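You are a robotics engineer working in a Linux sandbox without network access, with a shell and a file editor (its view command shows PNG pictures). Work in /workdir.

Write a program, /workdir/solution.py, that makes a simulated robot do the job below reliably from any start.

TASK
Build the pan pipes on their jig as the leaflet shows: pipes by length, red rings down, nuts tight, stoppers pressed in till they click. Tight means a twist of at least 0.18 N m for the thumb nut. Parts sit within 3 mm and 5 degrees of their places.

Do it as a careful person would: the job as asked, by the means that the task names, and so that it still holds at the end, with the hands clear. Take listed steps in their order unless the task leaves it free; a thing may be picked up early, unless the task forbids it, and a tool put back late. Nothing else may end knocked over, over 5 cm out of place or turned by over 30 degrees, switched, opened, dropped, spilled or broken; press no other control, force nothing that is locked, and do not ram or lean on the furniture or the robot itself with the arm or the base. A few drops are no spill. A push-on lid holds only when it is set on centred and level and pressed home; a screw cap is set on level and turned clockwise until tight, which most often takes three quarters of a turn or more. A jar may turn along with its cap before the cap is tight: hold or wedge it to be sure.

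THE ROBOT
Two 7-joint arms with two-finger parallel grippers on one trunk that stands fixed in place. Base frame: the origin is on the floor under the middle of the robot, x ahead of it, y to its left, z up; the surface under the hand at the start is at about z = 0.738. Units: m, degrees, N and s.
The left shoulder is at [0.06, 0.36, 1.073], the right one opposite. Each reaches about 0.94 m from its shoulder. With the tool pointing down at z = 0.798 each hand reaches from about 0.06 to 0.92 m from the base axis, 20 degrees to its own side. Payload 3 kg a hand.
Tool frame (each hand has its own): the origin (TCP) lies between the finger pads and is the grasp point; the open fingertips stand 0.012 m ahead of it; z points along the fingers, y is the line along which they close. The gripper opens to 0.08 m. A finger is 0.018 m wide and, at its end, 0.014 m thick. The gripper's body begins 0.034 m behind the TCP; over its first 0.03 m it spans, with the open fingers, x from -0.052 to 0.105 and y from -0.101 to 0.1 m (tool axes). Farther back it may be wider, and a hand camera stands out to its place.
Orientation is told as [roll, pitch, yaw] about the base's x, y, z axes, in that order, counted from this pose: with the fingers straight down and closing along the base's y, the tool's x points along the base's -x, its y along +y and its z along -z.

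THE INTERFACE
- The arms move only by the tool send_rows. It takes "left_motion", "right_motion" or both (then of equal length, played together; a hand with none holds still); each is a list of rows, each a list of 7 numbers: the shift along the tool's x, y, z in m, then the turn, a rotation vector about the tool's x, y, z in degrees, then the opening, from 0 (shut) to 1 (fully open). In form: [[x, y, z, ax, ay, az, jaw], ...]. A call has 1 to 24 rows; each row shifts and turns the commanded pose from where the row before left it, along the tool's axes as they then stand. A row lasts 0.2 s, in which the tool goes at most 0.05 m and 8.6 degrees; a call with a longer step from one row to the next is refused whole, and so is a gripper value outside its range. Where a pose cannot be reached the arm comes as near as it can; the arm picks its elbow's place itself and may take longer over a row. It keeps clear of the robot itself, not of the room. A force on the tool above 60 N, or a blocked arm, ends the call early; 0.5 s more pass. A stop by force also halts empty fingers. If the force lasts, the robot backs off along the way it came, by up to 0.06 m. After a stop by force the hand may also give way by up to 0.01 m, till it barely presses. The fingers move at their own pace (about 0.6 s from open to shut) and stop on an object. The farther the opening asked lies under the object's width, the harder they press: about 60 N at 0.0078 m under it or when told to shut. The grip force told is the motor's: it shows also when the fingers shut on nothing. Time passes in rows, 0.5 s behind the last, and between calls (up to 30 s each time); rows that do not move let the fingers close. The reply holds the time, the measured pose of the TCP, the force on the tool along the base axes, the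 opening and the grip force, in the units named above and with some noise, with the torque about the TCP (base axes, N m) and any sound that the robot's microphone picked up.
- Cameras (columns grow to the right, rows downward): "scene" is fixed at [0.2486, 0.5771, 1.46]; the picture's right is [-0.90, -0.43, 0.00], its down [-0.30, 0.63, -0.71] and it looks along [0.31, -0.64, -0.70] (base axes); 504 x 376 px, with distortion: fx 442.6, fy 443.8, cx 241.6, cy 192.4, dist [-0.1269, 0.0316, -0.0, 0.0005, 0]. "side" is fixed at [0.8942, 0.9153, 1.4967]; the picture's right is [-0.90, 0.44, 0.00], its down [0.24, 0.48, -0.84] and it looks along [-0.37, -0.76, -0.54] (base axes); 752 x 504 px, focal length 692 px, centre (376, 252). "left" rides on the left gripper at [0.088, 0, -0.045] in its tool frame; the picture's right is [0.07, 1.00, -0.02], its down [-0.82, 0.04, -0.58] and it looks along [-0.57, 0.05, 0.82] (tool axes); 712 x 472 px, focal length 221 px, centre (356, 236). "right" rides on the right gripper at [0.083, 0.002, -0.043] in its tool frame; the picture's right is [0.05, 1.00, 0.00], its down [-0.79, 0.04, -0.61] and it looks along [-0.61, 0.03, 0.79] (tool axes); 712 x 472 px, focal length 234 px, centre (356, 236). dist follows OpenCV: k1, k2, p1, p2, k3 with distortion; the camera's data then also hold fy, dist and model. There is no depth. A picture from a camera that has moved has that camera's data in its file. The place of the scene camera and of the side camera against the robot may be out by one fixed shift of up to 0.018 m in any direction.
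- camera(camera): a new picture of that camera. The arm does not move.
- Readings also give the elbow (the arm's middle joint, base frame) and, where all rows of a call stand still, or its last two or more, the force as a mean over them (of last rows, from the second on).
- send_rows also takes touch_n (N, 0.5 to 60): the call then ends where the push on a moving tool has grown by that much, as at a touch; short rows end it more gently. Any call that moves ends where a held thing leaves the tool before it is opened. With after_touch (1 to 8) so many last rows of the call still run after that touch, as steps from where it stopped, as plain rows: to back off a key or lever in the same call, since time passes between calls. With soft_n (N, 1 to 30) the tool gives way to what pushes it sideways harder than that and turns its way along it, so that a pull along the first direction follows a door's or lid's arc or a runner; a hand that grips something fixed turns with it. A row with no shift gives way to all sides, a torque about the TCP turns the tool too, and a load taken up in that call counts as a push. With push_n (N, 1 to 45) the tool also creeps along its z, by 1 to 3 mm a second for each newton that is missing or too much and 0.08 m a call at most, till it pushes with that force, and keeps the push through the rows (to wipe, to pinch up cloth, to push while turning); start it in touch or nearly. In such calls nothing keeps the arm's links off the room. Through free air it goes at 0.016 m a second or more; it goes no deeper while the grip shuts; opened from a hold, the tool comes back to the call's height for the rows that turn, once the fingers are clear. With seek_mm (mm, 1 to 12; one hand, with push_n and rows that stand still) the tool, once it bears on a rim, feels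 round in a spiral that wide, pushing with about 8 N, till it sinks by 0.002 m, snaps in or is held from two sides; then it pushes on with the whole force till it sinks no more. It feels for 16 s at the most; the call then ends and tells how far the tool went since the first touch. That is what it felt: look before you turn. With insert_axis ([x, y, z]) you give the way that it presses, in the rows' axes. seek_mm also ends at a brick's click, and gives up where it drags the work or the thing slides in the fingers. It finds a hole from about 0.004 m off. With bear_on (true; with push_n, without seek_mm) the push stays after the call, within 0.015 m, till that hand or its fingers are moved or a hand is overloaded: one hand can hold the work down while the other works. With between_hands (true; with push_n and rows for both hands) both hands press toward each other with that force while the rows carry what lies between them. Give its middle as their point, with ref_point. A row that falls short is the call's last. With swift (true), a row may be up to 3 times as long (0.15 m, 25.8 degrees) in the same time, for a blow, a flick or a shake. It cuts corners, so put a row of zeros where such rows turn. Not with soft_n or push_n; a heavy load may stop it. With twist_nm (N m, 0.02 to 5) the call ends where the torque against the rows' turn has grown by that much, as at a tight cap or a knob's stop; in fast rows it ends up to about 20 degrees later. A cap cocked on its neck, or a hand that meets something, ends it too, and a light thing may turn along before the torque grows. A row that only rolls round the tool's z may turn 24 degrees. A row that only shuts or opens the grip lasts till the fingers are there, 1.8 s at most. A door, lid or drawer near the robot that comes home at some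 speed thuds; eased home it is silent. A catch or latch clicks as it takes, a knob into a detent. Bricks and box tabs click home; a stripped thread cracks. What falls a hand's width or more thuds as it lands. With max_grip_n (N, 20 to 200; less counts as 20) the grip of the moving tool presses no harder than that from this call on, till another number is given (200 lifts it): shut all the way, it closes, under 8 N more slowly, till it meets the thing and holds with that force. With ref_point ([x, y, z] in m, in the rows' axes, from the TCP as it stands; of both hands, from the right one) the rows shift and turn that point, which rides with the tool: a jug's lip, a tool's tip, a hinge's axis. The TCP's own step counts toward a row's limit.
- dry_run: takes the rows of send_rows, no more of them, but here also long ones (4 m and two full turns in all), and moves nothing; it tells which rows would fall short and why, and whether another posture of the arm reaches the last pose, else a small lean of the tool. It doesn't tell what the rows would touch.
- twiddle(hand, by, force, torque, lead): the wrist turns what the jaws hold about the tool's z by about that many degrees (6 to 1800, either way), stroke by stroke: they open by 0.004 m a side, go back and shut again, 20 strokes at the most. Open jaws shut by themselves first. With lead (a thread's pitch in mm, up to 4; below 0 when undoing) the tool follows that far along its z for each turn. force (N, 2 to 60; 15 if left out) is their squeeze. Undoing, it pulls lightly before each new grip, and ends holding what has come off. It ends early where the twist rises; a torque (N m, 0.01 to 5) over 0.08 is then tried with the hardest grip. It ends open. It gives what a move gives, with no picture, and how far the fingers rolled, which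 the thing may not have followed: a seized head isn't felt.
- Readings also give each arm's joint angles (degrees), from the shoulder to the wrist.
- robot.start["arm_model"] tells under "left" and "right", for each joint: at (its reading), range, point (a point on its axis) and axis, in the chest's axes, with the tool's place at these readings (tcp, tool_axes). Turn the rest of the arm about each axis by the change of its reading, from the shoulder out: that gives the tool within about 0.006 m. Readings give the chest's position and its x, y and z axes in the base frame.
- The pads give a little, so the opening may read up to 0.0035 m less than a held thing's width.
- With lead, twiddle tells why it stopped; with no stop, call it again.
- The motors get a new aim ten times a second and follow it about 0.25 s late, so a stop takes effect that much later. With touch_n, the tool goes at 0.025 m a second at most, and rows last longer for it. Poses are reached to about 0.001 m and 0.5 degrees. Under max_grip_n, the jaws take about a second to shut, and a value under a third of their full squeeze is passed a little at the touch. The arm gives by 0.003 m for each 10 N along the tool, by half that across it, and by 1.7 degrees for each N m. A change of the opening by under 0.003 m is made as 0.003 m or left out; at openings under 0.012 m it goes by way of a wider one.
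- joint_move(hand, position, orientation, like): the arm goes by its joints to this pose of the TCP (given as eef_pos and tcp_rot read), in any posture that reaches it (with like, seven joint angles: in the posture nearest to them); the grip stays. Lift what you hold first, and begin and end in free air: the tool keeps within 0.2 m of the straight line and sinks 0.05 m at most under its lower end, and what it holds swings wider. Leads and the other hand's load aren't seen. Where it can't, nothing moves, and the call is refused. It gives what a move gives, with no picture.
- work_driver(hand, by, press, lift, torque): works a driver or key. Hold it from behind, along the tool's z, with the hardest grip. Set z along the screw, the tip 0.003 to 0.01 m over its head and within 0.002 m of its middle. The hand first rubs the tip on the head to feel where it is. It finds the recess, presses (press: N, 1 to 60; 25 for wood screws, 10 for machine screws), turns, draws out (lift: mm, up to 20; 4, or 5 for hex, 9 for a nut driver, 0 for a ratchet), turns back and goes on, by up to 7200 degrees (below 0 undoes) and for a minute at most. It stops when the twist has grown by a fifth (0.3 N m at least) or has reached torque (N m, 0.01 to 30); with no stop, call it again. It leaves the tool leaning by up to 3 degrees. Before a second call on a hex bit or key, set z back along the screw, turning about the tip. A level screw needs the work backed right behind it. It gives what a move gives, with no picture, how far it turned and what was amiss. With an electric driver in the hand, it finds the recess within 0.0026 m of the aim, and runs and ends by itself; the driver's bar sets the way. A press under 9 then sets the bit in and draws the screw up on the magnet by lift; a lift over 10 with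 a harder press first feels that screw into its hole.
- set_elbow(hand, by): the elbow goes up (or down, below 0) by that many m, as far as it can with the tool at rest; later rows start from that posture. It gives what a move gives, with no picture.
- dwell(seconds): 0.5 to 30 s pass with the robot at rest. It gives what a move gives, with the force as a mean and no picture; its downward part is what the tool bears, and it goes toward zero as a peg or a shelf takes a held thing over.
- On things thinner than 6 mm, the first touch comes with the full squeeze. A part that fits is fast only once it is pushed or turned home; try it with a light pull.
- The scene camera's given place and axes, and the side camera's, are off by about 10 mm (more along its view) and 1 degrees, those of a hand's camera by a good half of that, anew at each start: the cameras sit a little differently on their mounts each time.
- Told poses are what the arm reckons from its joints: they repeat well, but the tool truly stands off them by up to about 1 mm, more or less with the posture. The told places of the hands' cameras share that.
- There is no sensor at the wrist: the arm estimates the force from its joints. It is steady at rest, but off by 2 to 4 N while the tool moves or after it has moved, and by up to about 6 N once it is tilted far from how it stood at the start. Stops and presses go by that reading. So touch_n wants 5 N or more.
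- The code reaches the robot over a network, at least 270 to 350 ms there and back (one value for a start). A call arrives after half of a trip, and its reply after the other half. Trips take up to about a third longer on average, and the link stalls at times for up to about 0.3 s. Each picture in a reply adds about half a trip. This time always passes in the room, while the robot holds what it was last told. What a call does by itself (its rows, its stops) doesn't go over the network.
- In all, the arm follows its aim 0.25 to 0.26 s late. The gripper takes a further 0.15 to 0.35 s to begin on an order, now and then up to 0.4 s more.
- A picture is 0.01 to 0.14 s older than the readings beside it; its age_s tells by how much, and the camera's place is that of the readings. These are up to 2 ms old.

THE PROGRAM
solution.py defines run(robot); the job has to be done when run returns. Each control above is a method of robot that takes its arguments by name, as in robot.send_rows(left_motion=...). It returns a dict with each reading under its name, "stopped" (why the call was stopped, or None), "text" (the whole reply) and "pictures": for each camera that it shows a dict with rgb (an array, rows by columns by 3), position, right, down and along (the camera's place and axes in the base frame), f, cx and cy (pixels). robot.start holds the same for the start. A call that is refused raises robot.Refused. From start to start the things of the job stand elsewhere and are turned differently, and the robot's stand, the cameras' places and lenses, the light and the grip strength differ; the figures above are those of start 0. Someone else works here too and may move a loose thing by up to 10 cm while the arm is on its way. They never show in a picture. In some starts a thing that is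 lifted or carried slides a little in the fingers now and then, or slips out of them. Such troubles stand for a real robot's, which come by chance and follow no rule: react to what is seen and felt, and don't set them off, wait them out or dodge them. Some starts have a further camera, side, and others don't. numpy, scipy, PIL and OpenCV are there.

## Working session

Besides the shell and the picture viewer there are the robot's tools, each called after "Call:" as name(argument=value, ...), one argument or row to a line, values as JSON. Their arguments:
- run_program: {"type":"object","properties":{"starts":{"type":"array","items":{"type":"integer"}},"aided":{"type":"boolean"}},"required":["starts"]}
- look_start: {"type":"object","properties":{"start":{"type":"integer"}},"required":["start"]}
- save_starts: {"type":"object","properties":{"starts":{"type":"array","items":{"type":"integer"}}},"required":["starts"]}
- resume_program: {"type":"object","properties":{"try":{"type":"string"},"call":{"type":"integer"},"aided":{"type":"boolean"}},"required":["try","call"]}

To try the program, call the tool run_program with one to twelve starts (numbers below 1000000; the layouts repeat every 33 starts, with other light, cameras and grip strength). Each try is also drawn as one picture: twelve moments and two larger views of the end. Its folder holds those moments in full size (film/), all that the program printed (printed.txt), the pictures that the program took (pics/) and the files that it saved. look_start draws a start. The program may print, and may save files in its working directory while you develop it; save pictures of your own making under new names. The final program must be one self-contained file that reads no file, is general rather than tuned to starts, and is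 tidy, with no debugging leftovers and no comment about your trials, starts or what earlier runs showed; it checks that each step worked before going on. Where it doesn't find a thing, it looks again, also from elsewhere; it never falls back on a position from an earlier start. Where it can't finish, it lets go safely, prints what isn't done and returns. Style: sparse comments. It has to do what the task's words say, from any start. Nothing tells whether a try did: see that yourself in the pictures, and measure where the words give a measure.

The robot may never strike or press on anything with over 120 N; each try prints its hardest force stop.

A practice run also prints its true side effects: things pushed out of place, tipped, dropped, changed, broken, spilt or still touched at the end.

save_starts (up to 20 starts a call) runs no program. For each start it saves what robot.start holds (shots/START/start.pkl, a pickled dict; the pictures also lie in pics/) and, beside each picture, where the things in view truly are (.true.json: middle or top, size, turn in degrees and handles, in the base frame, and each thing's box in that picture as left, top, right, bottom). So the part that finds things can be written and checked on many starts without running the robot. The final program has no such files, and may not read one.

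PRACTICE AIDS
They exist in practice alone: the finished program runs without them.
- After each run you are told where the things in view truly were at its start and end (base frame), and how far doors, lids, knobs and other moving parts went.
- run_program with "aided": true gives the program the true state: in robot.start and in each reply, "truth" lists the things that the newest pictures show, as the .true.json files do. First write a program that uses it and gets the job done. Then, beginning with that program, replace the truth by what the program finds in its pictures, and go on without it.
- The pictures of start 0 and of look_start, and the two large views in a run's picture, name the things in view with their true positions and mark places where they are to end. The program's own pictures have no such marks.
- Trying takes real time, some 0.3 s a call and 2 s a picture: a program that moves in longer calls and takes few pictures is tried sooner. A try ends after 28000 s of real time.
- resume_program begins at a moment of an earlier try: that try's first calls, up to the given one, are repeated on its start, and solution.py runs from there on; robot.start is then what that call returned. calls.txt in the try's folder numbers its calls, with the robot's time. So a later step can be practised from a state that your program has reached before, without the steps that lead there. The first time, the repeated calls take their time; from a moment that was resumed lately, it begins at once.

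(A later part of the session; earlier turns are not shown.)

Call:
run_program(
  starts=[0,3,5,9,13,15,16,18],
)

```text
start 0: the program ran to its end; ended at 467 s after 194 calls; force stops 0; side effects: pp stop1 on the floor; the hand isn't clear of pp lower; picture: runs/024_start0/film.png
truly, at the start (base frame, m): post band middle [0.452, 0.16, 0.783], turned 83.0 degrees; plain band middle [0.407, -0.149, 0.761], turned 86.0 degrees; cane pipe middle [0.69, 0.218, 0.846], turned -179.0 degrees; cane pipe middle [0.613, 0.229, 0.835], turned 91.0 degrees; cane pipe middle [0.605, -0.264, 0.827], turned -84.0 degrees; cane pipe middle [0.528, -0.355, 0.814], turned -63.0 degrees; cane pipe middle [0.631, -0.323, 0.807], turned 33.0 degrees; cane pipe middle [0.552, -0.254, 0.797], turned -51.0 degrees; cane pipe middle [0.685, 0.29, 0.792], turned 55.0 degrees; cane pipe middle [0.587, 0.266, 0.787], turned 37.0 degrees; thumb nut middle [0.527, 0.287, 0.754], turned 36.0 degrees; thumb nut middle [0.46, -0.266, 0.754], turned 145.0 degrees; pipe stopper middle [0.494, 0.166, 0.756], turned 89.0 degrees; pipe stopper middle [0.519, 0.104, 0.759], turned 110.0 degrees; pipe stopper middle [0.484, 0.051, 0.756], turned -161.0 degrees; pipe stopper middle [0.529, -0.008, 0.756], turned 90.0 degrees
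truly, at the end (base frame, m): post band middle [0.404, 0.164, 0.753], turned -97.0 degrees; plain band middle [0.407, -0.149, 0.761], turned 86.0 degrees; cane pipe middle [0.69, 0.218, 0.846], turned -179.0 degrees; cane pipe middle [0.613, 0.229, 0.835], turned 91.0 degrees; cane pipe middle [0.605, -0.264, 0.827], turned -84.0 degrees; cane pipe middle [0.528, -0.354, 0.814], turned -63.0 degrees; cane pipe middle [0.631, -0.323, 0.807], turned 33.0 degrees; cane pipe middle [0.552, -0.254, 0.797], turned -51.0 degrees; cane pipe middle [0.686, 0.291, 0.792], turned 55.0 degrees; cane pipe middle [0.588, 0.267, 0.787], turned 37.0 degrees; thumb nut middle [0.528, 0.287, 0.754], turned 36.0 degrees; thumb nut middle [0.46, -0.266, 0.754], turned 145.0 degrees; pipe stopper middle [-0.235, 1.013, 0.011], turned -132.0 degrees; pipe stopper middle [0.519, 0.105, 0.759], turned 112.0 degrees; pipe stopper middle [0.446, -0.115, 0.756], turned 158.0 degrees; pipe stopper middle [0.529, -0.007, 0.756], turned 90.0 degrees
fit the post band: the post band slipped out of the fingers
fit the post band: the right arm fell short
fit the post band: the left arm fell short
QUIT

start 3: the program ran to its end; ended at 211 s after 78 calls; force stops 0; side effects: none; picture: runs/024_start3/film.png
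truly, at the start (base frame, m): post band middle [0.455, 0.087, 0.788], turned -97.0 degrees; plain band middle [0.412, -0.276, 0.766], turned 95.0 degrees; cane pipe middle [0.62, -0.426, 0.854], turned -54.0 degrees; cane pipe middle [0.67, 0.187, 0.843], turned 75.0 degrees; cane pipe middle [0.63, 0.132, 0.834], turned 13.0 degrees; cane pipe middle [0.678, 0.153, 0.82], turned 55.0 degrees; cane pipe middle [0.615, -0.353, 0.813], turned 52.0 degrees; cane pipe middle [0.593, 0.219, 0.803], turned -153.0 degrees; cane pipe middle [0.561, -0.341, 0.797], turned 139.0 degrees; cane pipe middle [0.538, -0.442, 0.793], turned -94.0 degrees; thumb nut middle [0.512, 0.228, 0.758], turned -73.0 degrees; thumb nut middle [0.477, -0.378, 0.758], turned 172.0 degrees; pipe stopper middle [0.495, 0.072, 0.76], turned -129.0 degrees; pipe stopper middle [0.544, 0.002, 0.76], turned -13.0 degrees; pipe stopper middle [0.542, -0.031, 0.76], turned 113.0 degrees; pipe stopper middle [0.486, -0.061, 0.763], turned -22.0 degrees
truly, at the end (base frame, m): post band middle [0.483, 0.08, 0.785], turned -95.0 degrees; plain band middle [0.412, -0.276, 0.766], turned 95.0 degrees; cane pipe middle [0.62, -0.426, 0.854], turned -54.0 degrees; cane pipe middle [0.67, 0.187, 0.843], turned 75.0 degrees; cane pipe middle [0.63, 0.132, 0.834], turned 13.0 degrees; cane pipe middle [0.678, 0.153, 0.82], turned 55.0 degrees; cane pipe middle [0.615, -0.353, 0.813], turned 52.0 degrees; cane pipe middle [0.593, 0.219, 0.803], turned -153.0 degrees; cane pipe middle [0.561, -0.341, 0.797], turned 139.0 degrees; cane pipe middle [0.538, -0.442, 0.793], turned -94.0 degrees; thumb nut middle [0.516, 0.228, 0.758], turned -71.0 degrees; thumb nut middle [0.477, -0.378, 0.758], turned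 172.0 degrees; pipe stopper middle [0.505, 0.079, 0.761], turned 74.0 degrees; pipe stopper middle [0.544, 0.002, 0.76], turned -13.0 degrees; pipe stopper middle [0.542, -0.031, 0.76], turned 113.0 degrees; pipe stopper middle [0.491, -0.061, 0.763], turned -23.0 degrees
fit the post band: the post band slipped out of the fingers
QUIT

start 5: the program ran to its end; ended at 297 s after 140 calls; force stops 0; side effects: pp stop6 on the floor; pp upper was dropped, not set down; picture: runs/024_start5/film.png
truly, at the start (base frame, m): post band middle [0.498, 0.189, 0.79], turned -94.0 degrees; plain band middle [0.457, -0.139, 0.765], turned 68.0 degrees; cane pipe middle [0.736, 0.262, 0.855], turned -70.0 degrees; cane pipe middle [0.695, 0.332, 0.844], turned -112.0 degrees; cane pipe middle [0.698, -0.231, 0.835], turned 171.0 degrees; cane pipe middle [0.675, -0.319, 0.822], turned -99.0 degrees; cane pipe middle [0.655, 0.28, 0.815], turned 149.0 degrees; cane pipe middle [0.591, -0.312, 0.805], turned -129.0 degrees; cane pipe middle [0.599, -0.235, 0.8], turned 2.0 degrees; cane pipe middle [0.631, 0.335, 0.795], turned -19.0 degrees; thumb nut middle [0.588, 0.295, 0.761], turned 62.0 degrees; thumb nut middle [0.545, -0.285, 0.761], turned -174.0 degrees; pipe stopper middle [0.547, 0.197, 0.763], turned -152.0 degrees; pipe stopper middle [0.554, 0.164, 0.763], turned -156.0 degrees; pipe stopper middle [0.531, 0.059, 0.763], turned -134.0 degrees; pipe stopper middle [0.568, 0.06, 0.766], turned -74.0 degrees
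truly, at the end (base frame, m): post band middle [0.662, 0.01, 0.815], turned -94.0 degrees; plain band middle [0.59, 0.008, 0.761], turned 87.0 degrees; cane pipe middle [0.736, 0.262, 0.855], turned -70.0 degrees; cane pipe middle [0.695, 0.332, 0.844], turned -112.0 degrees; cane pipe middle [0.698, -0.231, 0.835], turned 171.0 degrees; cane pipe middle [0.675, -0.319, 0.822], turned -99.0 degrees; cane pipe middle [0.655, 0.28, 0.815], turned 149.0 degrees; cane pipe middle [0.591, -0.312, 0.805], turned -129.0 degrees; cane pipe middle [0.599, -0.235, 0.8], turned 2.0 degrees; cane pipe middle [0.631, 0.335, 0.795], turned -19.0 degrees; thumb nut middle [0.588, 0.295, 0.761], turned 62.0 degrees; thumb nut middle [0.545, -0.285, 0.761], turned -174.0 degrees; pipe stopper middle [0.547, 0.197, 0.763], turned -152.0 degrees; pipe stopper middle [0.554, 0.164, 0.763], turned -156.0 degrees; pipe stopper middle [0.52, 0.06, 0.764], turned -161.0 degrees; pipe stopper middle [0.55, 0.123, 0.763], turned -107.0 degrees
fit the plain band: the plain band slipped out of the fingers
QUIT

start 9: the program ran to its end; ended at 1409 s after 565 calls; force stops 0; side effects: pp stop5 on the floor; picture: runs/024_start9/film.png
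truly, at the start (base frame, m): post band middle [0.481, 0.152, 0.791], turned -94.0 degrees; plain band middle [0.451, -0.181, 0.769], turned 88.0 degrees; cane pipe middle [0.683, -0.293, 0.857], turned -8.0 degrees; cane pipe middle [0.592, -0.331, 0.846], turned 10.0 degrees; cane pipe middle [0.588, -0.282, 0.837], turned -79.0 degrees; cane pipe middle [0.724, 0.232, 0.823], turned 26.0 degrees; cane pipe middle [0.694, 0.27, 0.816], turned -159.0 degrees; cane pipe middle [0.646, -0.351, 0.806], turned 83.0 degrees; cane pipe middle [0.614, 0.308, 0.8], turned -105.0 degrees; cane pipe middle [0.627, 0.225, 0.796], turned -87.0 degrees; thumb nut middle [0.526, 0.224, 0.761], turned -21.0 degrees; thumb nut middle [0.401, -0.225, 0.751], turned 159.0 degrees; pipe stopper middle [0.602, 0.176, 0.764], turned 123.0 degrees; pipe stopper middle [0.505, 0.132, 0.764], turned -44.0 degrees; pipe stopper middle [0.516, 0.029, 0.764], turned 82.0 degrees; pipe stopper middle [0.576, -0.004, 0.764], turned -147.0 degrees
truly, at the end (base frame, m): post band middle [0.584, -0.03, 0.782], turned -98.0 degrees; plain band middle [0.461, -0.183, 0.769], turned 86.0 degrees; cane pipe middle [0.683, -0.293, 0.857], turned -8.0 degrees; cane pipe middle [0.592, -0.331, 0.846], turned 10.0 degrees; cane pipe middle [0.588, -0.282, 0.837], turned -79.0 degrees; cane pipe middle [0.724, 0.232, 0.823], turned 26.0 degrees; cane pipe middle [0.694, 0.27, 0.816], turned -159.0 degrees; cane pipe middle [0.646, -0.351, 0.806], turned 83.0 degrees; cane pipe middle [0.614, 0.308, 0.8], turned -105.0 degrees; cane pipe middle [0.627, 0.225, 0.796], turned -87.0 degrees; thumb nut middle [0.526, 0.224, 0.761], turned -21.0 degrees; thumb nut middle [0.401, -0.225, 0.751], turned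 159.0 degrees; pipe stopper middle [0.602, 0.176, 0.764], turned 123.0 degrees; pipe stopper middle [0.527, 0.121, 0.764], turned 152.0 degrees; pipe stopper middle [0.516, 0.029, 0.764], turned 82.0 degrees; pipe stopper middle [0.585, -0.007, 0.764], turned -174.0 degrees
fit the post band: the post band slipped out of the fingers
fit the post band: the plain band slipped out of the fingers
fit the post band: the post band could not be taken
QUIT

start 13: the program ran to its end; ended at 665 s after 337 calls; force stops 0; side effects: none; picture: runs/024_start13/film.png
truly, at the start (base frame, m): post band middle [0.557, -0.025, 0.783], turned 80.0 degrees; plain band middle [0.489, -0.357, 0.757], turned 74.0 degrees; cane pipe middle [0.741, -0.482, 0.851], turned 89.0 degrees; cane pipe middle [0.796, 0.088, 0.839], turned -83.0 degrees; cane pipe middle [0.71, 0.064, 0.83], turned 29.0 degrees; cane pipe middle [0.723, -0.527, 0.816], turned -16.0 degrees; cane pipe middle [0.796, 0.05, 0.809], turned 33.0 degrees; cane pipe middle [0.724, 0.143, 0.798], turned 91.0 degrees; cane pipe middle [0.647, -0.517, 0.793], turned 118.0 degrees; cane pipe middle [0.657, -0.452, 0.788], turned 12.0 degrees; thumb nut middle [0.624, 0.116, 0.753], turned -170.0 degrees; thumb nut middle [0.603, -0.44, 0.753], turned 39.0 degrees; pipe stopper middle [0.639, 0.008, 0.755], turned 3.0 degrees; pipe stopper middle [0.589, -0.074, 0.755], turned 160.0 degrees; pipe stopper middle [0.511, -0.086, 0.755], turned 169.0 degrees; pipe stopper middle [0.613, -0.169, 0.758], turned 36.0 degrees
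truly, at the end (base frame, m): post band middle [0.716, -0.207, 0.809], turned 82.0 degrees; plain band middle [0.715, -0.206, 0.82], turned 82.0 degrees; cane pipe middle [0.741, -0.482, 0.851], turned 89.0 degrees; cane pipe middle [0.796, 0.088, 0.839], turned -83.0 degrees; cane pipe middle [0.71, 0.064, 0.83], turned 29.0 degrees; cane pipe middle [0.723, -0.527, 0.816], turned -16.0 degrees; cane pipe middle [0.796, 0.05, 0.809], turned 33.0 degrees; cane pipe middle [0.724, 0.143, 0.798], turned 91.0 degrees; cane pipe middle [0.647, -0.517, 0.793], turned 118.0 degrees; cane pipe middle [0.657, -0.452, 0.788], turned 12.0 degrees; thumb nut middle [0.68, 0.097, 0.753], turned -173.0 degrees; thumb nut middle [0.734, -0.072, 0.832], turned 33.0 degrees; pipe stopper middle [0.639, 0.008, 0.755], turned 3.0 degrees; pipe stopper middle [0.589, -0.074, 0.755], turned 160.0 degrees; pipe stopper middle [0.511, -0.086, 0.755], turned 169.0 degrees; pipe stopper middle [0.613, -0.169, 0.758], turned -174.0 degrees
fit the plain band: the plain band slipped out of the fingers
fit the plain band: the fingers were stopped on the way to the plain band
fit the right nut: the nut slipped out of the fingers
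fit the left nut: the fingers were stopped on the way to the nut
The pan pipes are built.

start 15: the program ran to its end; ended at 1172 s after 635 calls; force stops 0; side effects: none; picture: runs/024_start15/film.png
truly, at the start (base frame, m): post band middle [0.541, 0.211, 0.775], turned 93.0 degrees; plain band middle [0.582, -0.122, 0.753], turned 107.0 degrees; cane pipe middle [0.796, -0.162, 0.838], turned -46.0 degrees; cane pipe middle [0.74, 0.309, 0.827], turned 5.0 degrees; cane pipe middle [0.748, -0.174, 0.819], turned 28.0 degrees; cane pipe middle [0.675, 0.3, 0.806], turned -106.0 degrees; cane pipe middle [0.756, -0.261, 0.799], turned -46.0 degrees; cane pipe middle [0.72, 0.388, 0.789], turned 116.0 degrees; cane pipe middle [0.836, -0.23, 0.784], turned 136.0 degrees; cane pipe middle [0.664, 0.376, 0.779], turned -117.0 degrees; thumb nut middle [0.631, 0.282, 0.746], turned 46.0 degrees; thumb nut middle [0.695, -0.198, 0.746], turned -86.0 degrees; pipe stopper middle [0.617, 0.188, 0.751], turned -75.0 degrees; pipe stopper middle [0.587, 0.19, 0.748], turned 157.0 degrees; pipe stopper middle [0.601, 0.121, 0.748], turned -142.0 degrees; pipe stopper middle [0.617, 0.076, 0.751], turned -12.0 degrees
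truly, at the end (base frame, m): post band middle [0.74, 0.061, 0.799], turned 97.0 degrees; plain band middle [0.74, 0.062, 0.809], turned 97.0 degrees; cane pipe middle [0.796, -0.162, 0.838], turned -46.0 degrees; cane pipe middle [0.74, 0.309, 0.827], turned 5.0 degrees; cane pipe middle [0.595, 0.043, 0.819], turned -146.0 degrees; cane pipe middle [0.669, -0.232, 0.806], turned -145.0 degrees; cane pipe middle [0.589, -0.07, 0.799], turned -110.0 degrees; cane pipe middle [0.72, 0.388, 0.789], turned 116.0 degrees; cane pipe middle [0.836, -0.23, 0.784], turned 136.0 degrees; cane pipe middle [0.664, 0.376, 0.779], turned -117.0 degrees; thumb nut middle [0.724, 0.187, 0.821], turned 78.0 degrees; thumb nut middle [0.756, -0.065, 0.821], turned -134.0 degrees; pipe stopper middle [0.617, 0.188, 0.751], turned -75.0 degrees; pipe stopper middle [0.587, 0.19, 0.748], turned 157.0 degrees; pipe stopper middle [0.601, 0.121, 0.748], turned -142.0 degrees; pipe stopper middle [0.617, 0.076, 0.751], turned -12.0 degrees
fit the plain band: the plain band slipped out of the fingers
The pan pipes are built.

start 16: the program ran to its end; ended at 176 s after 69 calls; force stops 0; side effects: none; picture: runs/024_start16/film.png
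truly, at the start (base frame, m): post band middle [0.547, 0.013, 0.776], turned -98.0 degrees; plain band middle [0.501, -0.321, 0.754], turned 82.0 degrees; cane pipe middle [0.76, 0.116, 0.842], turned 62.0 degrees; cane pipe middle [0.725, -0.444, 0.831], turned -65.0 degrees; cane pipe middle [0.64, -0.474, 0.822], turned 79.0 degrees; cane pipe middle [0.684, -0.499, 0.808], turned -51.0 degrees; cane pipe middle [0.765, 0.056, 0.801], turned -47.0 degrees; cane pipe middle [0.686, 0.065, 0.791], turned -15.0 degrees; cane pipe middle [0.688, 0.134, 0.786], turned -160.0 degrees; cane pipe middle [0.657, -0.407, 0.781], turned -49.0 degrees; thumb nut middle [0.649, 0.096, 0.747], turned 47.0 degrees; thumb nut middle [0.547, -0.377, 0.747], turned -116.0 degrees; pipe stopper middle [0.633, -0.015, 0.749], turned 76.0 degrees; pipe stopper middle [0.617, -0.07, 0.749], turned 57.0 degrees; pipe stopper middle [0.635, -0.113, 0.749], turned 117.0 degrees; pipe stopper middle [0.583, -0.127, 0.749], turned 135.0 degrees
truly, at the end (base frame, m): post band middle [0.633, -0.21, 0.769], turned -98.0 degrees; plain band middle [0.501, -0.321, 0.754], turned 82.0 degrees; cane pipe middle [0.76, 0.116, 0.842], turned 62.0 degrees; cane pipe middle [0.725, -0.444, 0.831], turned -65.0 degrees; cane pipe middle [0.64, -0.474, 0.822], turned 79.0 degrees; cane pipe middle [0.684, -0.499, 0.808], turned -51.0 degrees; cane pipe middle [0.765, 0.056, 0.801], turned -47.0 degrees; cane pipe middle [0.686, 0.065, 0.791], turned -15.0 degrees; cane pipe middle [0.688, 0.134, 0.786], turned -160.0 degrees; cane pipe middle [0.657, -0.407, 0.781], turned -49.0 degrees; thumb nut middle [0.649, 0.096, 0.747], turned 47.0 degrees; thumb nut middle [0.547, -0.377, 0.747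], turned -116.0 degrees; pipe stopper middle [0.633, -0.015, 0.749], turned 76.0 degrees; pipe stopper middle [0.617, -0.07, 0.749], turned 57.0 degrees; pipe stopper middle [0.612, -0.121, 0.749], turned -96.0 degrees; pipe stopper middle [0.583, -0.127, 0.749], turned 135.0 degrees
fit the post band: the post band slipped out of the fingers
QUIT

start 18: the program ran to its end; ended at 817 s after 419 calls; force stops 0; side effects: none; picture: runs/024_start18/film.png
truly, at the start (base frame, m): post band middle [0.498, 0.273, 0.787], turned -81.0 degrees; plain band middle [0.514, -0.051, 0.762], turned 83.0 degrees; cane pipe middle [0.657, 0.455, 0.851], turned 10.0 degrees; cane pipe middle [0.735, -0.181, 0.84], turned 41.0 degrees; cane pipe middle [0.749, -0.115, 0.831], turned -141.0 degrees; cane pipe middle [0.687, 0.381, 0.818], turned 118.0 degrees; cane pipe middle [0.603, 0.37, 0.812], turned 23.0 degrees; cane pipe middle [0.692, -0.158, 0.802], turned 89.0 degrees; cane pipe middle [0.59, 0.427, 0.796], turned -106.0 degrees; cane pipe middle [0.67, -0.114, 0.792], turned 28.0 degrees; thumb nut middle [0.531, 0.37, 0.758], turned -17.0 degrees; thumb nut middle [0.588, -0.173, 0.758], turned 74.0 degrees; pipe stopper middle [0.542, 0.307, 0.76], turned 153.0 degrees; pipe stopper middle [0.429, 0.241, 0.75], turned 51.0 degrees; pipe stopper middle [0.617, 0.184, 0.76], turned -44.0 degrees; pipe stopper middle [0.437, 0.169, 0.75], turned -148.0 degrees
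truly, at the end (base frame, m): post band middle [0.683, 0.135, 0.812], turned -84.0 degrees; plain band middle [0.683, 0.135, 0.822], turned 96.0 degrees; cane pipe middle [0.657, 0.455, 0.851], turned 10.0 degrees; cane pipe middle [0.735, -0.181, 0.84], turned 41.0 degrees; cane pipe middle [0.749, -0.115, 0.831], turned -141.0 degrees; cane pipe middle [0.687, 0.381, 0.818], turned 118.0 degrees; cane pipe middle [0.605, -0.156, 0.812], turned 14.0 degrees; cane pipe middle [0.692, -0.158, 0.802], turned 89.0 degrees; cane pipe middle [0.59, 0.427, 0.796], turned -106.0 degrees; cane pipe middle [0.67, -0.114, 0.792], turned 28.0 degrees; thumb nut middle [0.669, 0.264, 0.834], turned 179.0 degrees; thumb nut middle [0.697, 0.007, 0.834], turned -91.0 degrees; pipe stopper middle [0.542, 0.307, 0.76], turned 153.0 degrees; pipe stopper middle [0.429, 0.241, 0.75], turned 51.0 degrees; pipe stopper middle [0.617, 0.184, 0.76], turned -44.0 degrees; pipe stopper middle [0.437, 0.169, 0.75], turned -148.0 degrees
fit the right nut: the nut slipped out of the fingers
fit the left nut: the nut slipped out of the fingers
The pan pipes are built.
```

```bash
cd /workdir/dev && ./dr '024*' -a
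```

```text
== 024_start0 467.1 #194 END real 594s
#56 post band [87,13,73]: v019*** pos@[109,6,16]y-3t86 c20r:pos c15r:pos GONE sto@[61,48,8]y34t93 sto@[202,97,8]y-123t93 c25r:sto !right arm fell short') c27r:sto !left arm fell short') v030********* pos@[166,87,25]y0t62 c22r:sto c20r:pos !grip missed post ban ..SKIP
== 024_start13 664.4 #337 END real 832s
#100 plain band [-75,-17,117]: v030 pla@[-75,-22,13]y-7t2 c20 GONE sto@[-149,-52,8]y10t93 c20 c38r:pla c22 !fingers were stopped on way to pla c25
#192 right nut [-120,-105,167]: v048** nut@[-106,-109,83]y0t0 None !no nut is within reach') !SKIP
#225 left nut: !fingers were stopped on way to nut c14
== 024_start15 1171.8 #635 END real 1554s
#80 plain band [-163,83,118]: v025 pla@[-165,88,9]y13t1 c11
== 024_start16 175.2 #69 END real 240s
#60 post band [-39,-57,69]: v020 pos@[-40,-40,27]y0t0 None !no post band is within reach') !SKIP
== 024_start18 816.5 #419 END real 1102s
#108 right nut [-298,30,93]: v031 nut@[-299,30,6]y0t0 c7
#244 left nut [215,-4,171]: v039 nut@[216,-1,6]y0t0 c4r:pip c18
== 024_start3 209.9 #78 END real 293s
#56 post band [175,58,68]: v019*** pos@[165,47,31]y1t21 c69r:sto None !no post band is within reach') !SKIP
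== 024_start5 296.2 #140 END real 366s
#90 plain band [-1,-102,120]: c5 GONE pla@[-7,-30,5]y1t0 sto@[28,67,8]y-83t93 v027********* sto@[105,18,8]y81t93 None !no plain band is within reach') !SKIP
== 024_start9 1408.4 #565 END real 1560s
#56 post band [8,-2,72]: v019*** pos@[-5,-38,27]y-5t75 c10r:pla c8r:pla c8r:pla c8r:pla c8r:pla c8r:pla c8r:pla c8r:pla c8r:pla
#218 post band REAL: v041 pla@[-164,74,12]y0t0 c10r:pla c8r:pla c8r:pla c8r:pla c8r:pla c8r:pla c8r:pla c8r:pla c8r:pla c8r:pla !post band could not be taken') c12r:pla c11r:pla c11r:pla c12r:pla c10r:pla c10r:pla c12r:pla c11r:pla c10r:pla c13r:pla !post band ..SKIP
[(('nut', 'SKIP'), 1), (('nut', 'ok'), 2), (('nut:', 'ok'), 1), (('plai', 'SKIP'), 1), (('plai', 'ok'), 2), (('post', 'SKIP'), 4), (('post', 'ok'), 1)]
```

```bash
cd /workdir/src; wc -l *; cat a_geom.py b_vision.py
```

```text
   213 a_geom.py
   253 b_vision.py
   288 c_bench.py
   221 d_arm.py
   293 e_plan.py
   463 f_job.py
   141 z_debug.py
  1872 total
"""Builds the pan pipes on their jig, guided by the two hand cameras. Lengths in mm, angles in degrees."""
import itertools
from collections import namedtuple
from contextlib import suppress
from functools import cached_property, lru_cache, partial

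import cv2
import numpy as np
from scipy.optimize import least_squares
from scipy.spatial.transform import Rotation

norm, inv = np.linalg.norm, np.linalg.inv
UP = np.array([0., 0., 1.])
WOOD, GREEN, RED, DULL = range(4)

# Nominal sizes; the kit's scale is measured.
BAND_THICK, POST_X, POST_TOP, COLLAR_TOP = 11.7, 130.5, 55.5, 33.4
JIG_TOP, POCKET_FLOOR, POCKET_TOP = 20.7, 31.8, 38.9
BAND_TOP = POCKET_FLOOR + COLLAR_TOP + BAND_THICK
LEVELS = 0, -10, 10.2, JIG_TOP, POCKET_TOP, POCKET_FLOOR + BAND_THICK, BAND_TOP
NUT_HEIGHT, PIPE_RADIUS, SHANK, STOPPER_HEIGHT = 12.4, 8.3, 9.9, 22.3
HOLES_X = 23.05 * (3.5 - np.arange(8))
RINGS_X = 48. * (3.5 - np.arange(8))
PIPES = {f'pipe {i + 1}': 202.1 * k for i, k in enumerate((1, 8 / 9, 4 / 5, 2 / 3, 3 / 5, 1 / 2, 4 / 9, 2 / 5))}
KIT = {'post band': 1, 'plain band': 1, 'nut': 2, **dict.fromkeys(PIPES, 1), 'stopper': 8}


def box(x, y, z, colour=WOOD):
    return [*((a + b) / 2 for a, b in (x, y, z)), *(abs(a - b) / 2 for a, b in (x, y, z)), False, colour, 0]


def rod(x, y, radius, z, colour=WOOD, flare=0.):
    return [x, y, sum(z) / 2, radius, radius, (z[1] - z[0]) / 2, True, colour, flare]


def make_shapes():
    """Solids (centre, half sizes, round, colour, flare at the foot) and hole mouths (x, y, z, radius) of each kind of thing."""
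    band = [box((-144.8, 144.8), (-14.3, 14.3), (0, BAND_THICK), DULL)]
    holes = [(x, 0, BAND_THICK, 8.95) for x in HOLES_X]
    jig, posts = [box((-158.7, 158.7), (-38, 38), (6, JIG_TOP))], []
    pegs = [rod(x, y, 5.7, (0, 26)) for x, y in ((240, -79), (240, -156), (317, -65), (317, -137),
                                                 (-240, -79), (-240, -156), (-317, -69), (-317, -146))]
    for s in (1, -1):
        jig += [box((113.2 * s, 157 * s), (-26.7, 26.7), (JIG_TOP, POCKET_FLOOR)),
                box((145.3 * s, 157 * s), (-26.7, 26.7), (POCKET_FLOOR, POCKET_TOP))]
        jig += [box((113.2 * s, 145.3 * s), (15 * t, 26.7 * t), (POCKET_FLOOR, POCKET_TOP)) for t in (1, -1)]
        posts += [rod(POST_X * s, 0, 5.75, (BAND_THICK, COLLAR_TOP)), rod(POST_X * s, 0, 2.8, (COLLAR_TOP, POST_TOP))]
        pegs += [box((x * s - 5, x * s + 5), (58, 92), (0, 7.6)) for x in (60.5, 275.5)]
    shapes = {
        'rings': ([rod(x, 0, 12.5, (0, 10.2)) for x in RINGS_X], [(x, 0, 10.2, 6.2) for x in RINGS_X]),
        'pegs': (pegs, []),
        'jig': (jig, []),
        'post band': (band + posts, holes),
        'plain band': (band, holes + [(x, 0, BAND_THICK, 3.15) for x in (POST_X, -POST_X)]),
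        'nut': ([rod(0, 0, 11.9, (3.7, NUT_HEIGHT))], [(0, 0, NUT_HEIGHT, 2.5)]),
        'stopper': ([rod(0, 0, 5.85, (.6, SHANK)), rod(0, 0, 7.6, (SHANK, 21.4), GREEN, .6)], []),
    }
    for name, length in PIPES.items():
        shapes[name] = ([rod(0, 0, PIPE_RADIUS, (2, 8.7), RED), rod(0, 0, PIPE_RADIUS, (8.7, length))],
                        [(0, 0, length, 6.45)])
    return {kind: (np.array(solids, float), holes) for kind, (solids, holes) in shapes.items()}


SHAPES = make_shapes()


def twist(step):
    T = np.eye(4)
    T[:3, :3], T[:3, 3] = cv2.Rodrigues(np.radians(step[3:6]))[0], step[:3]
    return T


def pose(at=(0, 0, 0), yaw=0., pitch=0., roll=0.):
    return twist([*at, 0, 0, yaw]) @ twist([0, 0, 0, 0, pitch, 0]) @ twist([0, 0, 0, roll, 0, 0])


def apply(T, points):
    return np.asarray(points, float) @ T[:3, :3].T + T[:3, 3]


def apart(a, b, shift, turn):
    step = inv(a) @ b
    return norm(step[:3, 3]) > shift or np.trace(step) < 2 + 2 * np.cos(np.radians(turn))


def unit(v):
    return v / (norm(v, axis=-1, keepdims=True) + 1e-12)


def heading(v):
    return np.degrees(np.arctan2(v[1], v[0]))


def wrap(angle):
    return (angle + 180) % 360 - 180


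def around(radians):
    return np.stack([np.cos(radians), np.sin(radians), np.zeros_like(radians)], -1)


def spaced(n):
    return (np.arange(n) + .5) / n * 2 - 1


@lru_cache
def surface_points(kind):
    points = []
    for *values, round_, _, _ in SHAPES[kind][0]:
        centre, half = np.reshape(values, (2, 3))
        x, y, z = (np.linspace(-h, h, int(h / 3) + 2) for h in half)
        if round_:
            rim = np.vstack([around(spaced(max(14, int(2.5 * half[0]))) * np.pi) * half[0], np.zeros(3)])
            points += [centre + rim + h * UP for h in z]
        else:
            points.append(centre + list(itertools.product(x, y, z[-1:])))
    return np.vstack(points)


class Thing:
    """A rigid body of boxes and upright cylinders. Its z points up once it is built in, from its lowest face."""

    def __init__(self, kind, T, scale=1., shape=None):
        self.kind, self.T, self.scale = kind, T, scale
        self.solids, self.holes = shape or SHAPES[kind]
        self.height = (self.solids[:, 2] + self.solids[:, 5]).max()
        self.radius = norm(np.abs(self.solids[:, :3] - UP * self.height / 2) + self.solids[:, 3:6], axis=1).max() * scale

    def world(self, points):
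        return apply(self.T, np.multiply(points, self.scale))

    def local(self, points):
        return (points - self.T[:3, 3]) @ self.T[:3, :3] / self.scale

    @property
    def middle(self):
        return self.world([0, 0, self.height / 2])

    def cloud(self, swell=1.):
        return self.world(surface_points(self.kind) * [swell, swell, 1])

    def extents(self, carrier):
        """The lower and upper corners of boxes round the solids, with the thing riding on the carrier pose."""
        T = carrier @ self.T
        centres, halves = apply(T, self.solids[:, :3] * self.scale), self.solids[:, 3:6] @ np.abs(T[:3, :3].T) * self.scale
        return centres - halves, centres + halves

    def distance(self, points):
        offset = np.abs(self.local(points)[:, None] - self.solids[:, :3])
        radial = norm(offset[..., :2], axis=2) - self.solids[:, 3]
        offset -= self.solids[:, 3:6]
        round_ = self.solids[:, 6] > 0
        offset[:, round_, 0], offset[:, round_, 1] = radial[:, round_], -np.inf
        return (norm(np.maximum(offset, 0), axis=2) + np.minimum(offset.max(2), 0)).min(1) * self.scale

    def hides(self, eye, points, margin):
        eye = self.local(eye)
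        rays = (self.local(points) - eye)[:, None] + 1e-9
        centre, half = self.solids[:, :3] - eye, self.solids[:, 3:6] + margin
        near, far = (centre - half * np.sign(rays)) / rays, (centre + half * np.sign(rays)) / rays
        a, b = (rays[..., :2] ** 2).sum(2), (rays[..., :2] * centre[:, :2]).sum(2)
        root = np.sqrt(np.maximum(b * b - a * ((centre[:, :2] ** 2).sum(1) - half[:, 0] ** 2), 0))
        round_ = self.solids[:, 6] > 0
        near[:, round_, :2], far[:, round_, :2] = ((b - root) / a)[:, round_, None], ((b + root) / a)[:, round_, None]
        near = near.max(2)
        return ((near < far.min(2)) & (near > 0) & (near < 1)).any(1)

    def outline(self, eye):
        """Points on the edges seen from eye, with the step along the edge, the outward way and the inner colour."""
        e, parts = self.local(eye), []

        def line(middle, half, outward, colour):
            n = int(np.clip(norm(half) / 1.2, 2, 16))
            parts.append(np.hstack([middle + spaced(n)[:, None] * half,
                                    np.tile([*half * 2 / n, *outward, colour], (n, 1))]))

        def arc(centre, radius, middle, span, sign, colour):
            n = int(np.clip(radius * span * 2, 6, 28) if sign < 0 else np.clip(radius * span / 2, 5, 16))
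            out = around(middle + spaced(n) * span)
            parts.append(np.hstack([centre + out * radius, np.cross(UP, out) * radius * span * 2 / n, out * sign,
                                    np.full((n, 1), colour)]))

        for *values, round_, colour, flare in self.solids:
            centre, half = np.reshape(values, (2, 3))
            to, axes = e - centre, np.diag(half)
            if round_:
                facing, span = np.arctan2(to[1], to[0]), np.arccos(min(half[0] / norm(to[:2]), .999))
                for s in (1, -1):
                    out = around(facing + s * span)
                    line(centre + out * (half[0] + flare / 2), axes[2] - out * flare / 2, out, colour)
                    rim = (facing + np.pi, np.pi - span) if to[2] * s > half[2] else (facing, span)
                    arc(centre + s * axes[2], half[0] + flare * (s < 0), *rim, 1, colour)
            else:
                for (i, j, k), s in itertools.product(itertools.permutations(range(3)), (1, -1)):
                    if abs(to[i]) > half[i] and not (to[j] * s > half[j] and j > i):
                        line(centre + np.sign(to[i]) * axes[i] + s * axes[j], axes[k], unit(s * axes[j]), colour)
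        for *centre, radius in self.holes:
            if e[2] > centre[2]:
                arc(centre + .12 * UP, radius, 0, np.pi, -1, DULL if 'band' in self.kind else WOOD)
        rows, R = np.vstack(parts), self.T[:3, :3]
        points, along, outward = self.world(rows[:, :3]), rows[:, 3:6] @ R.T, rows[:, 6:9] @ R.T
        keep = (self.distance(points + .4 * outward) > .1) & ~self.hides(eye, points, -.15)
        return points[keep], along[keep], outward[keep], rows[keep, 9].astype(int)


def hand_thing(T, gap):
    solids = [box((-21, 21), (-102, 102), (-112, -34)), box((-53, -21), (-20, 20), (-112, -42)),
              box((70, 118), (-26, 26), (-90, -44)), box((21, 95), (-22, 22), (-130, -72)),
              box((-33, 33), (-90, 90), (-160, -80)), rod(0, 0, 48, (-290, -112))]
    for s in (1, -1):
        for half, inner, outer, z in ((9, 0, 14.5, (-8, 12.3)), (10, 4, 21, (-20, -8)), (11, 9, 27, (-34, -20))):
            solids.append(box((-half, half), (s * (gap / 2 + inner), s * (gap / 2 + outer)), z))
    return Thing('hand', T, shape=(np.array(solids, float), []))
def sample(image, uv):
    uv = np.asarray(uv, 'f4')
    values = cv2.remap(image, uv.reshape(-1, uv.shape[-2], 2), None, cv2.INTER_CUBIC)
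    return values.reshape(uv.shape[:-1] + image.shape[2:])


def blur(image, sigma):
    return cv2.GaussianBlur(image, (0, 0), sigma)


def slopes(image):
    return cv2.Scharr(image, cv2.CV_32F, 1, 0) / 32, cv2.Scharr(image, cv2.CV_32F, 0, 1) / 32


def ramp(values, low, high):
    return np.clip((values - low) / (high - low), 0, 1)


class Camera:
    """What is learnt about a hand camera: how it truly sits, and its colour cast."""

    def __init__(self):
        self.mount, self.gain = np.eye(4), np.ones(3)


class View:
    def __init__(self, picture, camera, hand):
        self.rgb, self.f, self.camera, self.carried = np.asarray(picture['rgb']), picture['f'], camera, [hand]
        self.centre = np.array([picture['cx'], picture['cy']]) - .5
        self.told = pose(np.multiply(picture['position'], 1000))
        u, _, vt = np.linalg.svd(np.transpose([picture[axis] for axis in ('right', 'down', 'along')]))
        self.told[:3, :3] = u @ vt

    @property
    def T(self):
        return self.told @ self.camera.mount

    @property
    def eye(self):
        return self.T[:3, 3]

    def project(self, points):
        seen = apply(inv(self.T), points)
        return self.centre + self.f * seen[..., :2] / np.maximum(seen[..., 2:], 1)

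    def ray(self, uv):
        xy = (uv - self.centre) / self.f
        return unit(np.concatenate([xy, np.ones_like(xy[..., :1])], -1) @ self.T[:3, :3].T)

    def on_level(self, uv, z):
        ray = self.ray(uv)
        return self.eye + ray * (z - self.eye[2]) / np.minimum(ray[..., 2:], -1e-3)

    def in_line(self, thing, others):
        eye = self.eye
        across = np.eye(3) - np.outer(*[unit(thing.middle - eye)] * 2)
        return [other for other in others if norm(across @ (other.middle - eye)) < thing.radius + other.radius]

    def shows(self, points, scene=()):
        uv = self.project(points)
        seen = ((uv > 4) & (uv < np.array(self.rgb.shape[1::-1]) - 5)).all(1)
        for thing in (*self.carried, *scene):
            seen[seen] = ~thing.hides(self.eye, points[seen], .8 if thing in self.carried else -.15)
        return seen

    def shows_wood(self, points):
        wood = sample(self.levels[0][1], self.project(points))[:, WOOD]
        return wood.sum() > 3 and (wood - .7) @ self.shows(points) > .5

    @cached_property
    def features(self):
        r, g, b = cv2.split(np.log(blur(self.rgb.astype('f4'), .5) * self.camera.gain.astype('f4') + 20))
        return cv2.merge([(r + g + b) / 3, r - b, 1.5 * (g - r)])

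    @cached_property
    def redness(self):
        return np.maximum(-self.features[..., 2] - .2, 0) ** 2

    def tints(self, known):
        """How much each pixel looks like a band's wood and like brass; by half where a known thing may be the cause."""
        shade = np.ones(self.rgb.shape[:2], 'f4')
        for thing in known:
            for solid in thing.solids:
                corners = thing.world(solid[:3] + solid[3:6] * list(itertools.product((1, -1), repeat=3)))
                cv2.fillConvexPoly(shade, cv2.convexHull(self.project(corners).round().astype('i4')), .5)
        bright, warm, green = cv2.split(self.features)
        wood = ramp(bright, 5.05, 4.85) * ramp(green, -.08, -.16) * ramp(warm, .7, .45)
        return cv2.merge([wood * shade, ramp(warm, .6, 1) * shade])

    @cached_property
    def levels(self):
        """Pyramid of edge direction (as a doubled angle) and of how wood-coloured, green and red each pixel is."""
        gx, gy = slopes(self.features)
        xx, yy, xy = (gx * gx).sum(2), (gy * gy).sum(2), (gx * gy).sum(2)
        strength = cv2.dilate(xx + yy, np.ones((3, 3))) + 3 * np.median(xx + yy) + 1e-4
        _, warm, green = cv2.split(blur(self.features, .6))
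        leafy = ramp(np.minimum(green, green + 1.5 * warm), .06, .16)
        colours = [ramp(warm, .04, .14) * ramp(.15 * warm - green, -.03, .05), leafy, ramp(-green, .3, .5), 1 - leafy]
        levels = [(cv2.merge([(xx - yy) / strength, 2 * xy / strength]), cv2.merge(colours))]
        for _ in range(4):
            levels.append(tuple(cv2.pyrDown(image) for image in levels[-1]))
        return levels

    def discs(self, frame, half, *rims):
        """Map, 1.5 mm a cell in the frame's plane, of how well each rim (radius, feature, sign) fits there."""
        to_plane = np.array([[1.5, 0, -half[0]], [0, 1.5, -half[1]], [0, 0, 0], [0, 0, 1]])
        lens = np.array([[self.f, 0, self.centre[0], 0], [0, self.f, self.centre[1], 0], [0, 0, 1, 0]])
        flat = cv2.warpPerspective(self.features, lens @ inv(self.T) @ frame @ to_plane,
                                   (int(half[0] / .75), int(half[1] / .75)),
                                   flags=cv2.INTER_CUBIC | cv2.WARP_INVERSE_MAP)
        score = 0
        for radius, feature, sign in rims:
            gx, gy = slopes(flat[..., feature])
            size = sign * (np.hypot(gx, gy) + .015)
            y, x = np.mgrid[-12:13, -12:13] * 1.5 + 1e-6
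            ring = np.exp(-(np.hypot(x, y) - radius) ** 2 / 1.2)
            ring /= -ring.sum() * np.hypot(x, y) * len(rims)
            score = score + cv2.filter2D(gx / size, -1, ring * x) + cv2.filter2D(gy / size, -1, ring * y)
        return score, (frame @ to_plane)[:3]


class Trace:
    """The outline of a group of things in one view, and how it shifts there under small motions of the group."""

    def __init__(self, group, view, scene, frame=np.eye(4)):
        self.view, parts, self.total = view, [], 1e-9
        for thing in group:
            points, along, outward, colour = thing.outline(view.eye)
            uv = view.project(points)
            step = view.project(points + along / 10) - uv
            weight = np.minimum(norm(step, axis=1) * 5, 1)
            normal = unit(step[:, ::-1] * [1, -1])
            normal *= np.sign(((view.project(points + outward / 10) - uv) * normal).sum(1))[:, None]
            seen = view.shows(points, view.in_line(thing, {*group, *scene} - {thing}))
            parts.append([a[seen] for a in (points, uv, normal, weight, colour)])
            self.total += weight.sum()
        points, self.uv, self.normal, self.weight, self.colour = map(np.concatenate, zip(*parts))
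        arm, axes = points - frame[:3, 3], frame[:3, :3].T
        motions = [*axes, *(np.cross(axis, arm) * np.pi / 180 for axis in axes), arm / 100]
        self.shifts = np.array([view.project(points + m / 10) - self.uv for m in motions], 'f4') * 10
        self.share = self.weight.sum() / self.total

    def match(self, steps=np.zeros((1, 7)), level=0):
        """For each step, the summed weight of outline points that lie on an edge with the right colour inside."""
        if not len(self.uv):
            return np.zeros(len(steps))
        edges, colours = self.view.levels[level]
        uv = (self.uv.astype('f4') + np.tensordot(steps.astype('f4'), self.shifts, 1)) / 2 ** level
        (nx, ny), normal = self.normal.T, self.normal.astype('f4')
        edge = sample(edges, uv)
        edge = edge[..., 0] * (nx * nx - ny * ny) + edge[..., 1] * 2 * nx * ny
        inner = sample(colours, (uv if level else uv.mean(0, keepdims=True)) - normal * (1 if level else 1.5))
        inner = inner[:, np.arange(len(nx)), self.colour]
        return (np.maximum(edge, 0) * (.15 + .85 * inner)) @ self.weight

    def score(self, level=0):
        return self.match(level=level)[0] / (self.weight.sum() + 2)

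    def evidence(self, level=0):
        return self.match(level=level)[0] - .25 * self.weight.sum()


def fit(group, views, spread, scene=(), frame=None, rounds=2):
    """Moves the group onto the edges in the views; spread gives the doubt in x, y, z, their turns and size (%)."""
    random, spread = np.random.default_rng(0), np.array([*spread, 0][:7], float)
    frame = pose(group[0].middle, heading(group[0].T[:3, 0])) if frame is None else frame
    free, done = spread > 0, np.zeros(7)
    for turn in range(rounds):
        traces = [Trace(group, view, scene, frame) for view in views]
        shifts = np.concatenate([trace.shifts for trace in traces], 1).reshape(7, -1)[free]
        if not shifts.size:
            return 0.
        pixels = shifts @ shifts.T * 2 / shifts.shape[1]
        mean, cov = np.zeros(free.sum()), np.diag(spread[free] ** 2)
        if turn:
            cov = inv(inv(cov) + pixels / 1.5 ** 2)
        for _ in range(16):
            width = np.sqrt(np.trace(cov @ pixels))
            if width < .12:
                break
            steps = np.zeros((60 * free.sum(), 7))
            steps[:, free] = random.multivariate_normal(mean, cov, len(steps))
            level = int(np.clip(np.log2(width / .9), 0, 4))
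            scores = sum(trace.match(steps, level) for trace in traces)
            scores *= np.exp(-.004 * (((steps + done)[:, free] / spread[free]) ** 2).sum(1))
            best = steps[np.argsort(-scores)[:len(steps) // 8]][:, free]
            cov = .25 * cov + .75 * (np.atleast_2d(np.cov(best.T)) + .2 * np.outer(*[best.mean(0) - mean] * 2))
            mean = best.mean(0)
        step = np.zeros(7)
        step[free] = mean
        motion, done = frame @ twist(step) @ inv(frame), done + step
        frame = motion @ frame
        for thing in group:
            thing.T, thing.scale = motion @ thing.T, thing.scale * (1 + step[6] / 100)
    return sum(trace.match(step[None])[0] for trace in traces) / (sum(t.weight.sum() for t in traces) + 2)


def peaks(image, threshold, count):
    rows, columns = np.nonzero((image == cv2.dilate(image, np.ones((7, 7)))) & (image > threshold))
    return np.c_[columns, rows][np.argsort(-image[rows, columns])[:count]].astype(float)


def find_discs(score, to_world, threshold, count):
    return [to_world @ [*peak, 1] for peak in peaks(score, threshold, count)]


def find_rows(score, to_world, places, count):
    """Poses of the best straight rows of discs at the given places, x pointing to the robot's left."""
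    wide, found = cv2.dilate(score, np.ones((3, 3))) + score / 4, []
    ways = around(np.radians(np.arange(0, 360, .75)))[:, None, :2]
    for first, stretch in itertools.product(peaks(score, .4, 40), (.94, .96, .98, 1, 1.02, 1.04, 1.06)):
        cells = first + ways * ((places[0] - places) * stretch / 1.5)[:, None]
        totals = sample(wide, cells).mean(1)
        ends = np.c_[cells[totals.argmax(), [0, -1]], [1, 1]] @ to_world.T
        found.append((totals.max(), ends.mean(0), heading(ends[0] - ends[1]) % 180))
    rows = []
    for total, middle, yaw in sorted(found, key=lambda row: -row[0]):
        if total > .45 and len(rows) < count and all(norm(apply(inv(T), middle) / [10, 1, 1]) > 15 for T in rows):
            rows.append(pose(middle, yaw))
    return rows


def find_blobs(view, image, z, radius, threshold, count):
    pixels = radius * view.f / (view.eye[2] - z)
    return peaks(blur(image, .55 * pixels), threshold, count)


def calibrate(sightings, rings):
    """Finds the camera's mount and the row of rings that explain where the views saw the rings' centres."""
    camera, centres = sightings[0][0].camera, np.array(rings.holes)[:, :3]

    def misses(q):
        camera.mount, rings.T, rings.scale = twist(q), pose(q[6:9], q[9]), q[10] / 100
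        return np.concatenate([(view.project(rings.world(centres)) - uv)[seen].ravel() for view, uv, seen in sightings])

    start = np.r_[np.zeros(6), rings.T[:3, 3], heading(rings.T[:3, 0]), 100]
    doubt = np.array([8, 8, 8, .7, .7, .7, 30, 30, 10, 5, 3]) * 5
    best = least_squares(lambda q: np.r_[misses(q), (q - start) / doubt], start, loss='soft_l1', f_scale=.4).x
    return np.sqrt(np.mean(misses(best) ** 2))


def centre_rings(rings, views):
    """Slides the row by whole rings to where most of them are seen."""
    rows = [Thing('rings', rings.T @ pose([x * rings.scale, 0, 0]), rings.scale) for x in RINGS_X[:5] - RINGS_X[2]]
    rings.T = max(rows, key=lambda row: sum(Trace([row], view, ()).evidence() for view in views)).T


def sight_rings(view, rings, doubt):
    seen = Thing('rings', rings.T, rings.scale)
    fit([seen], [view], (doubt, doubt, doubt / 2, 0, 0, 1))
    score = fit([seen], [view], (1, 1, 2, 0, .7, .4))
    centres = seen.world(np.array(seen.holes)[:, :3])
    return (view, view.project(centres), view.shows(centres)) if score > .4 else None
```

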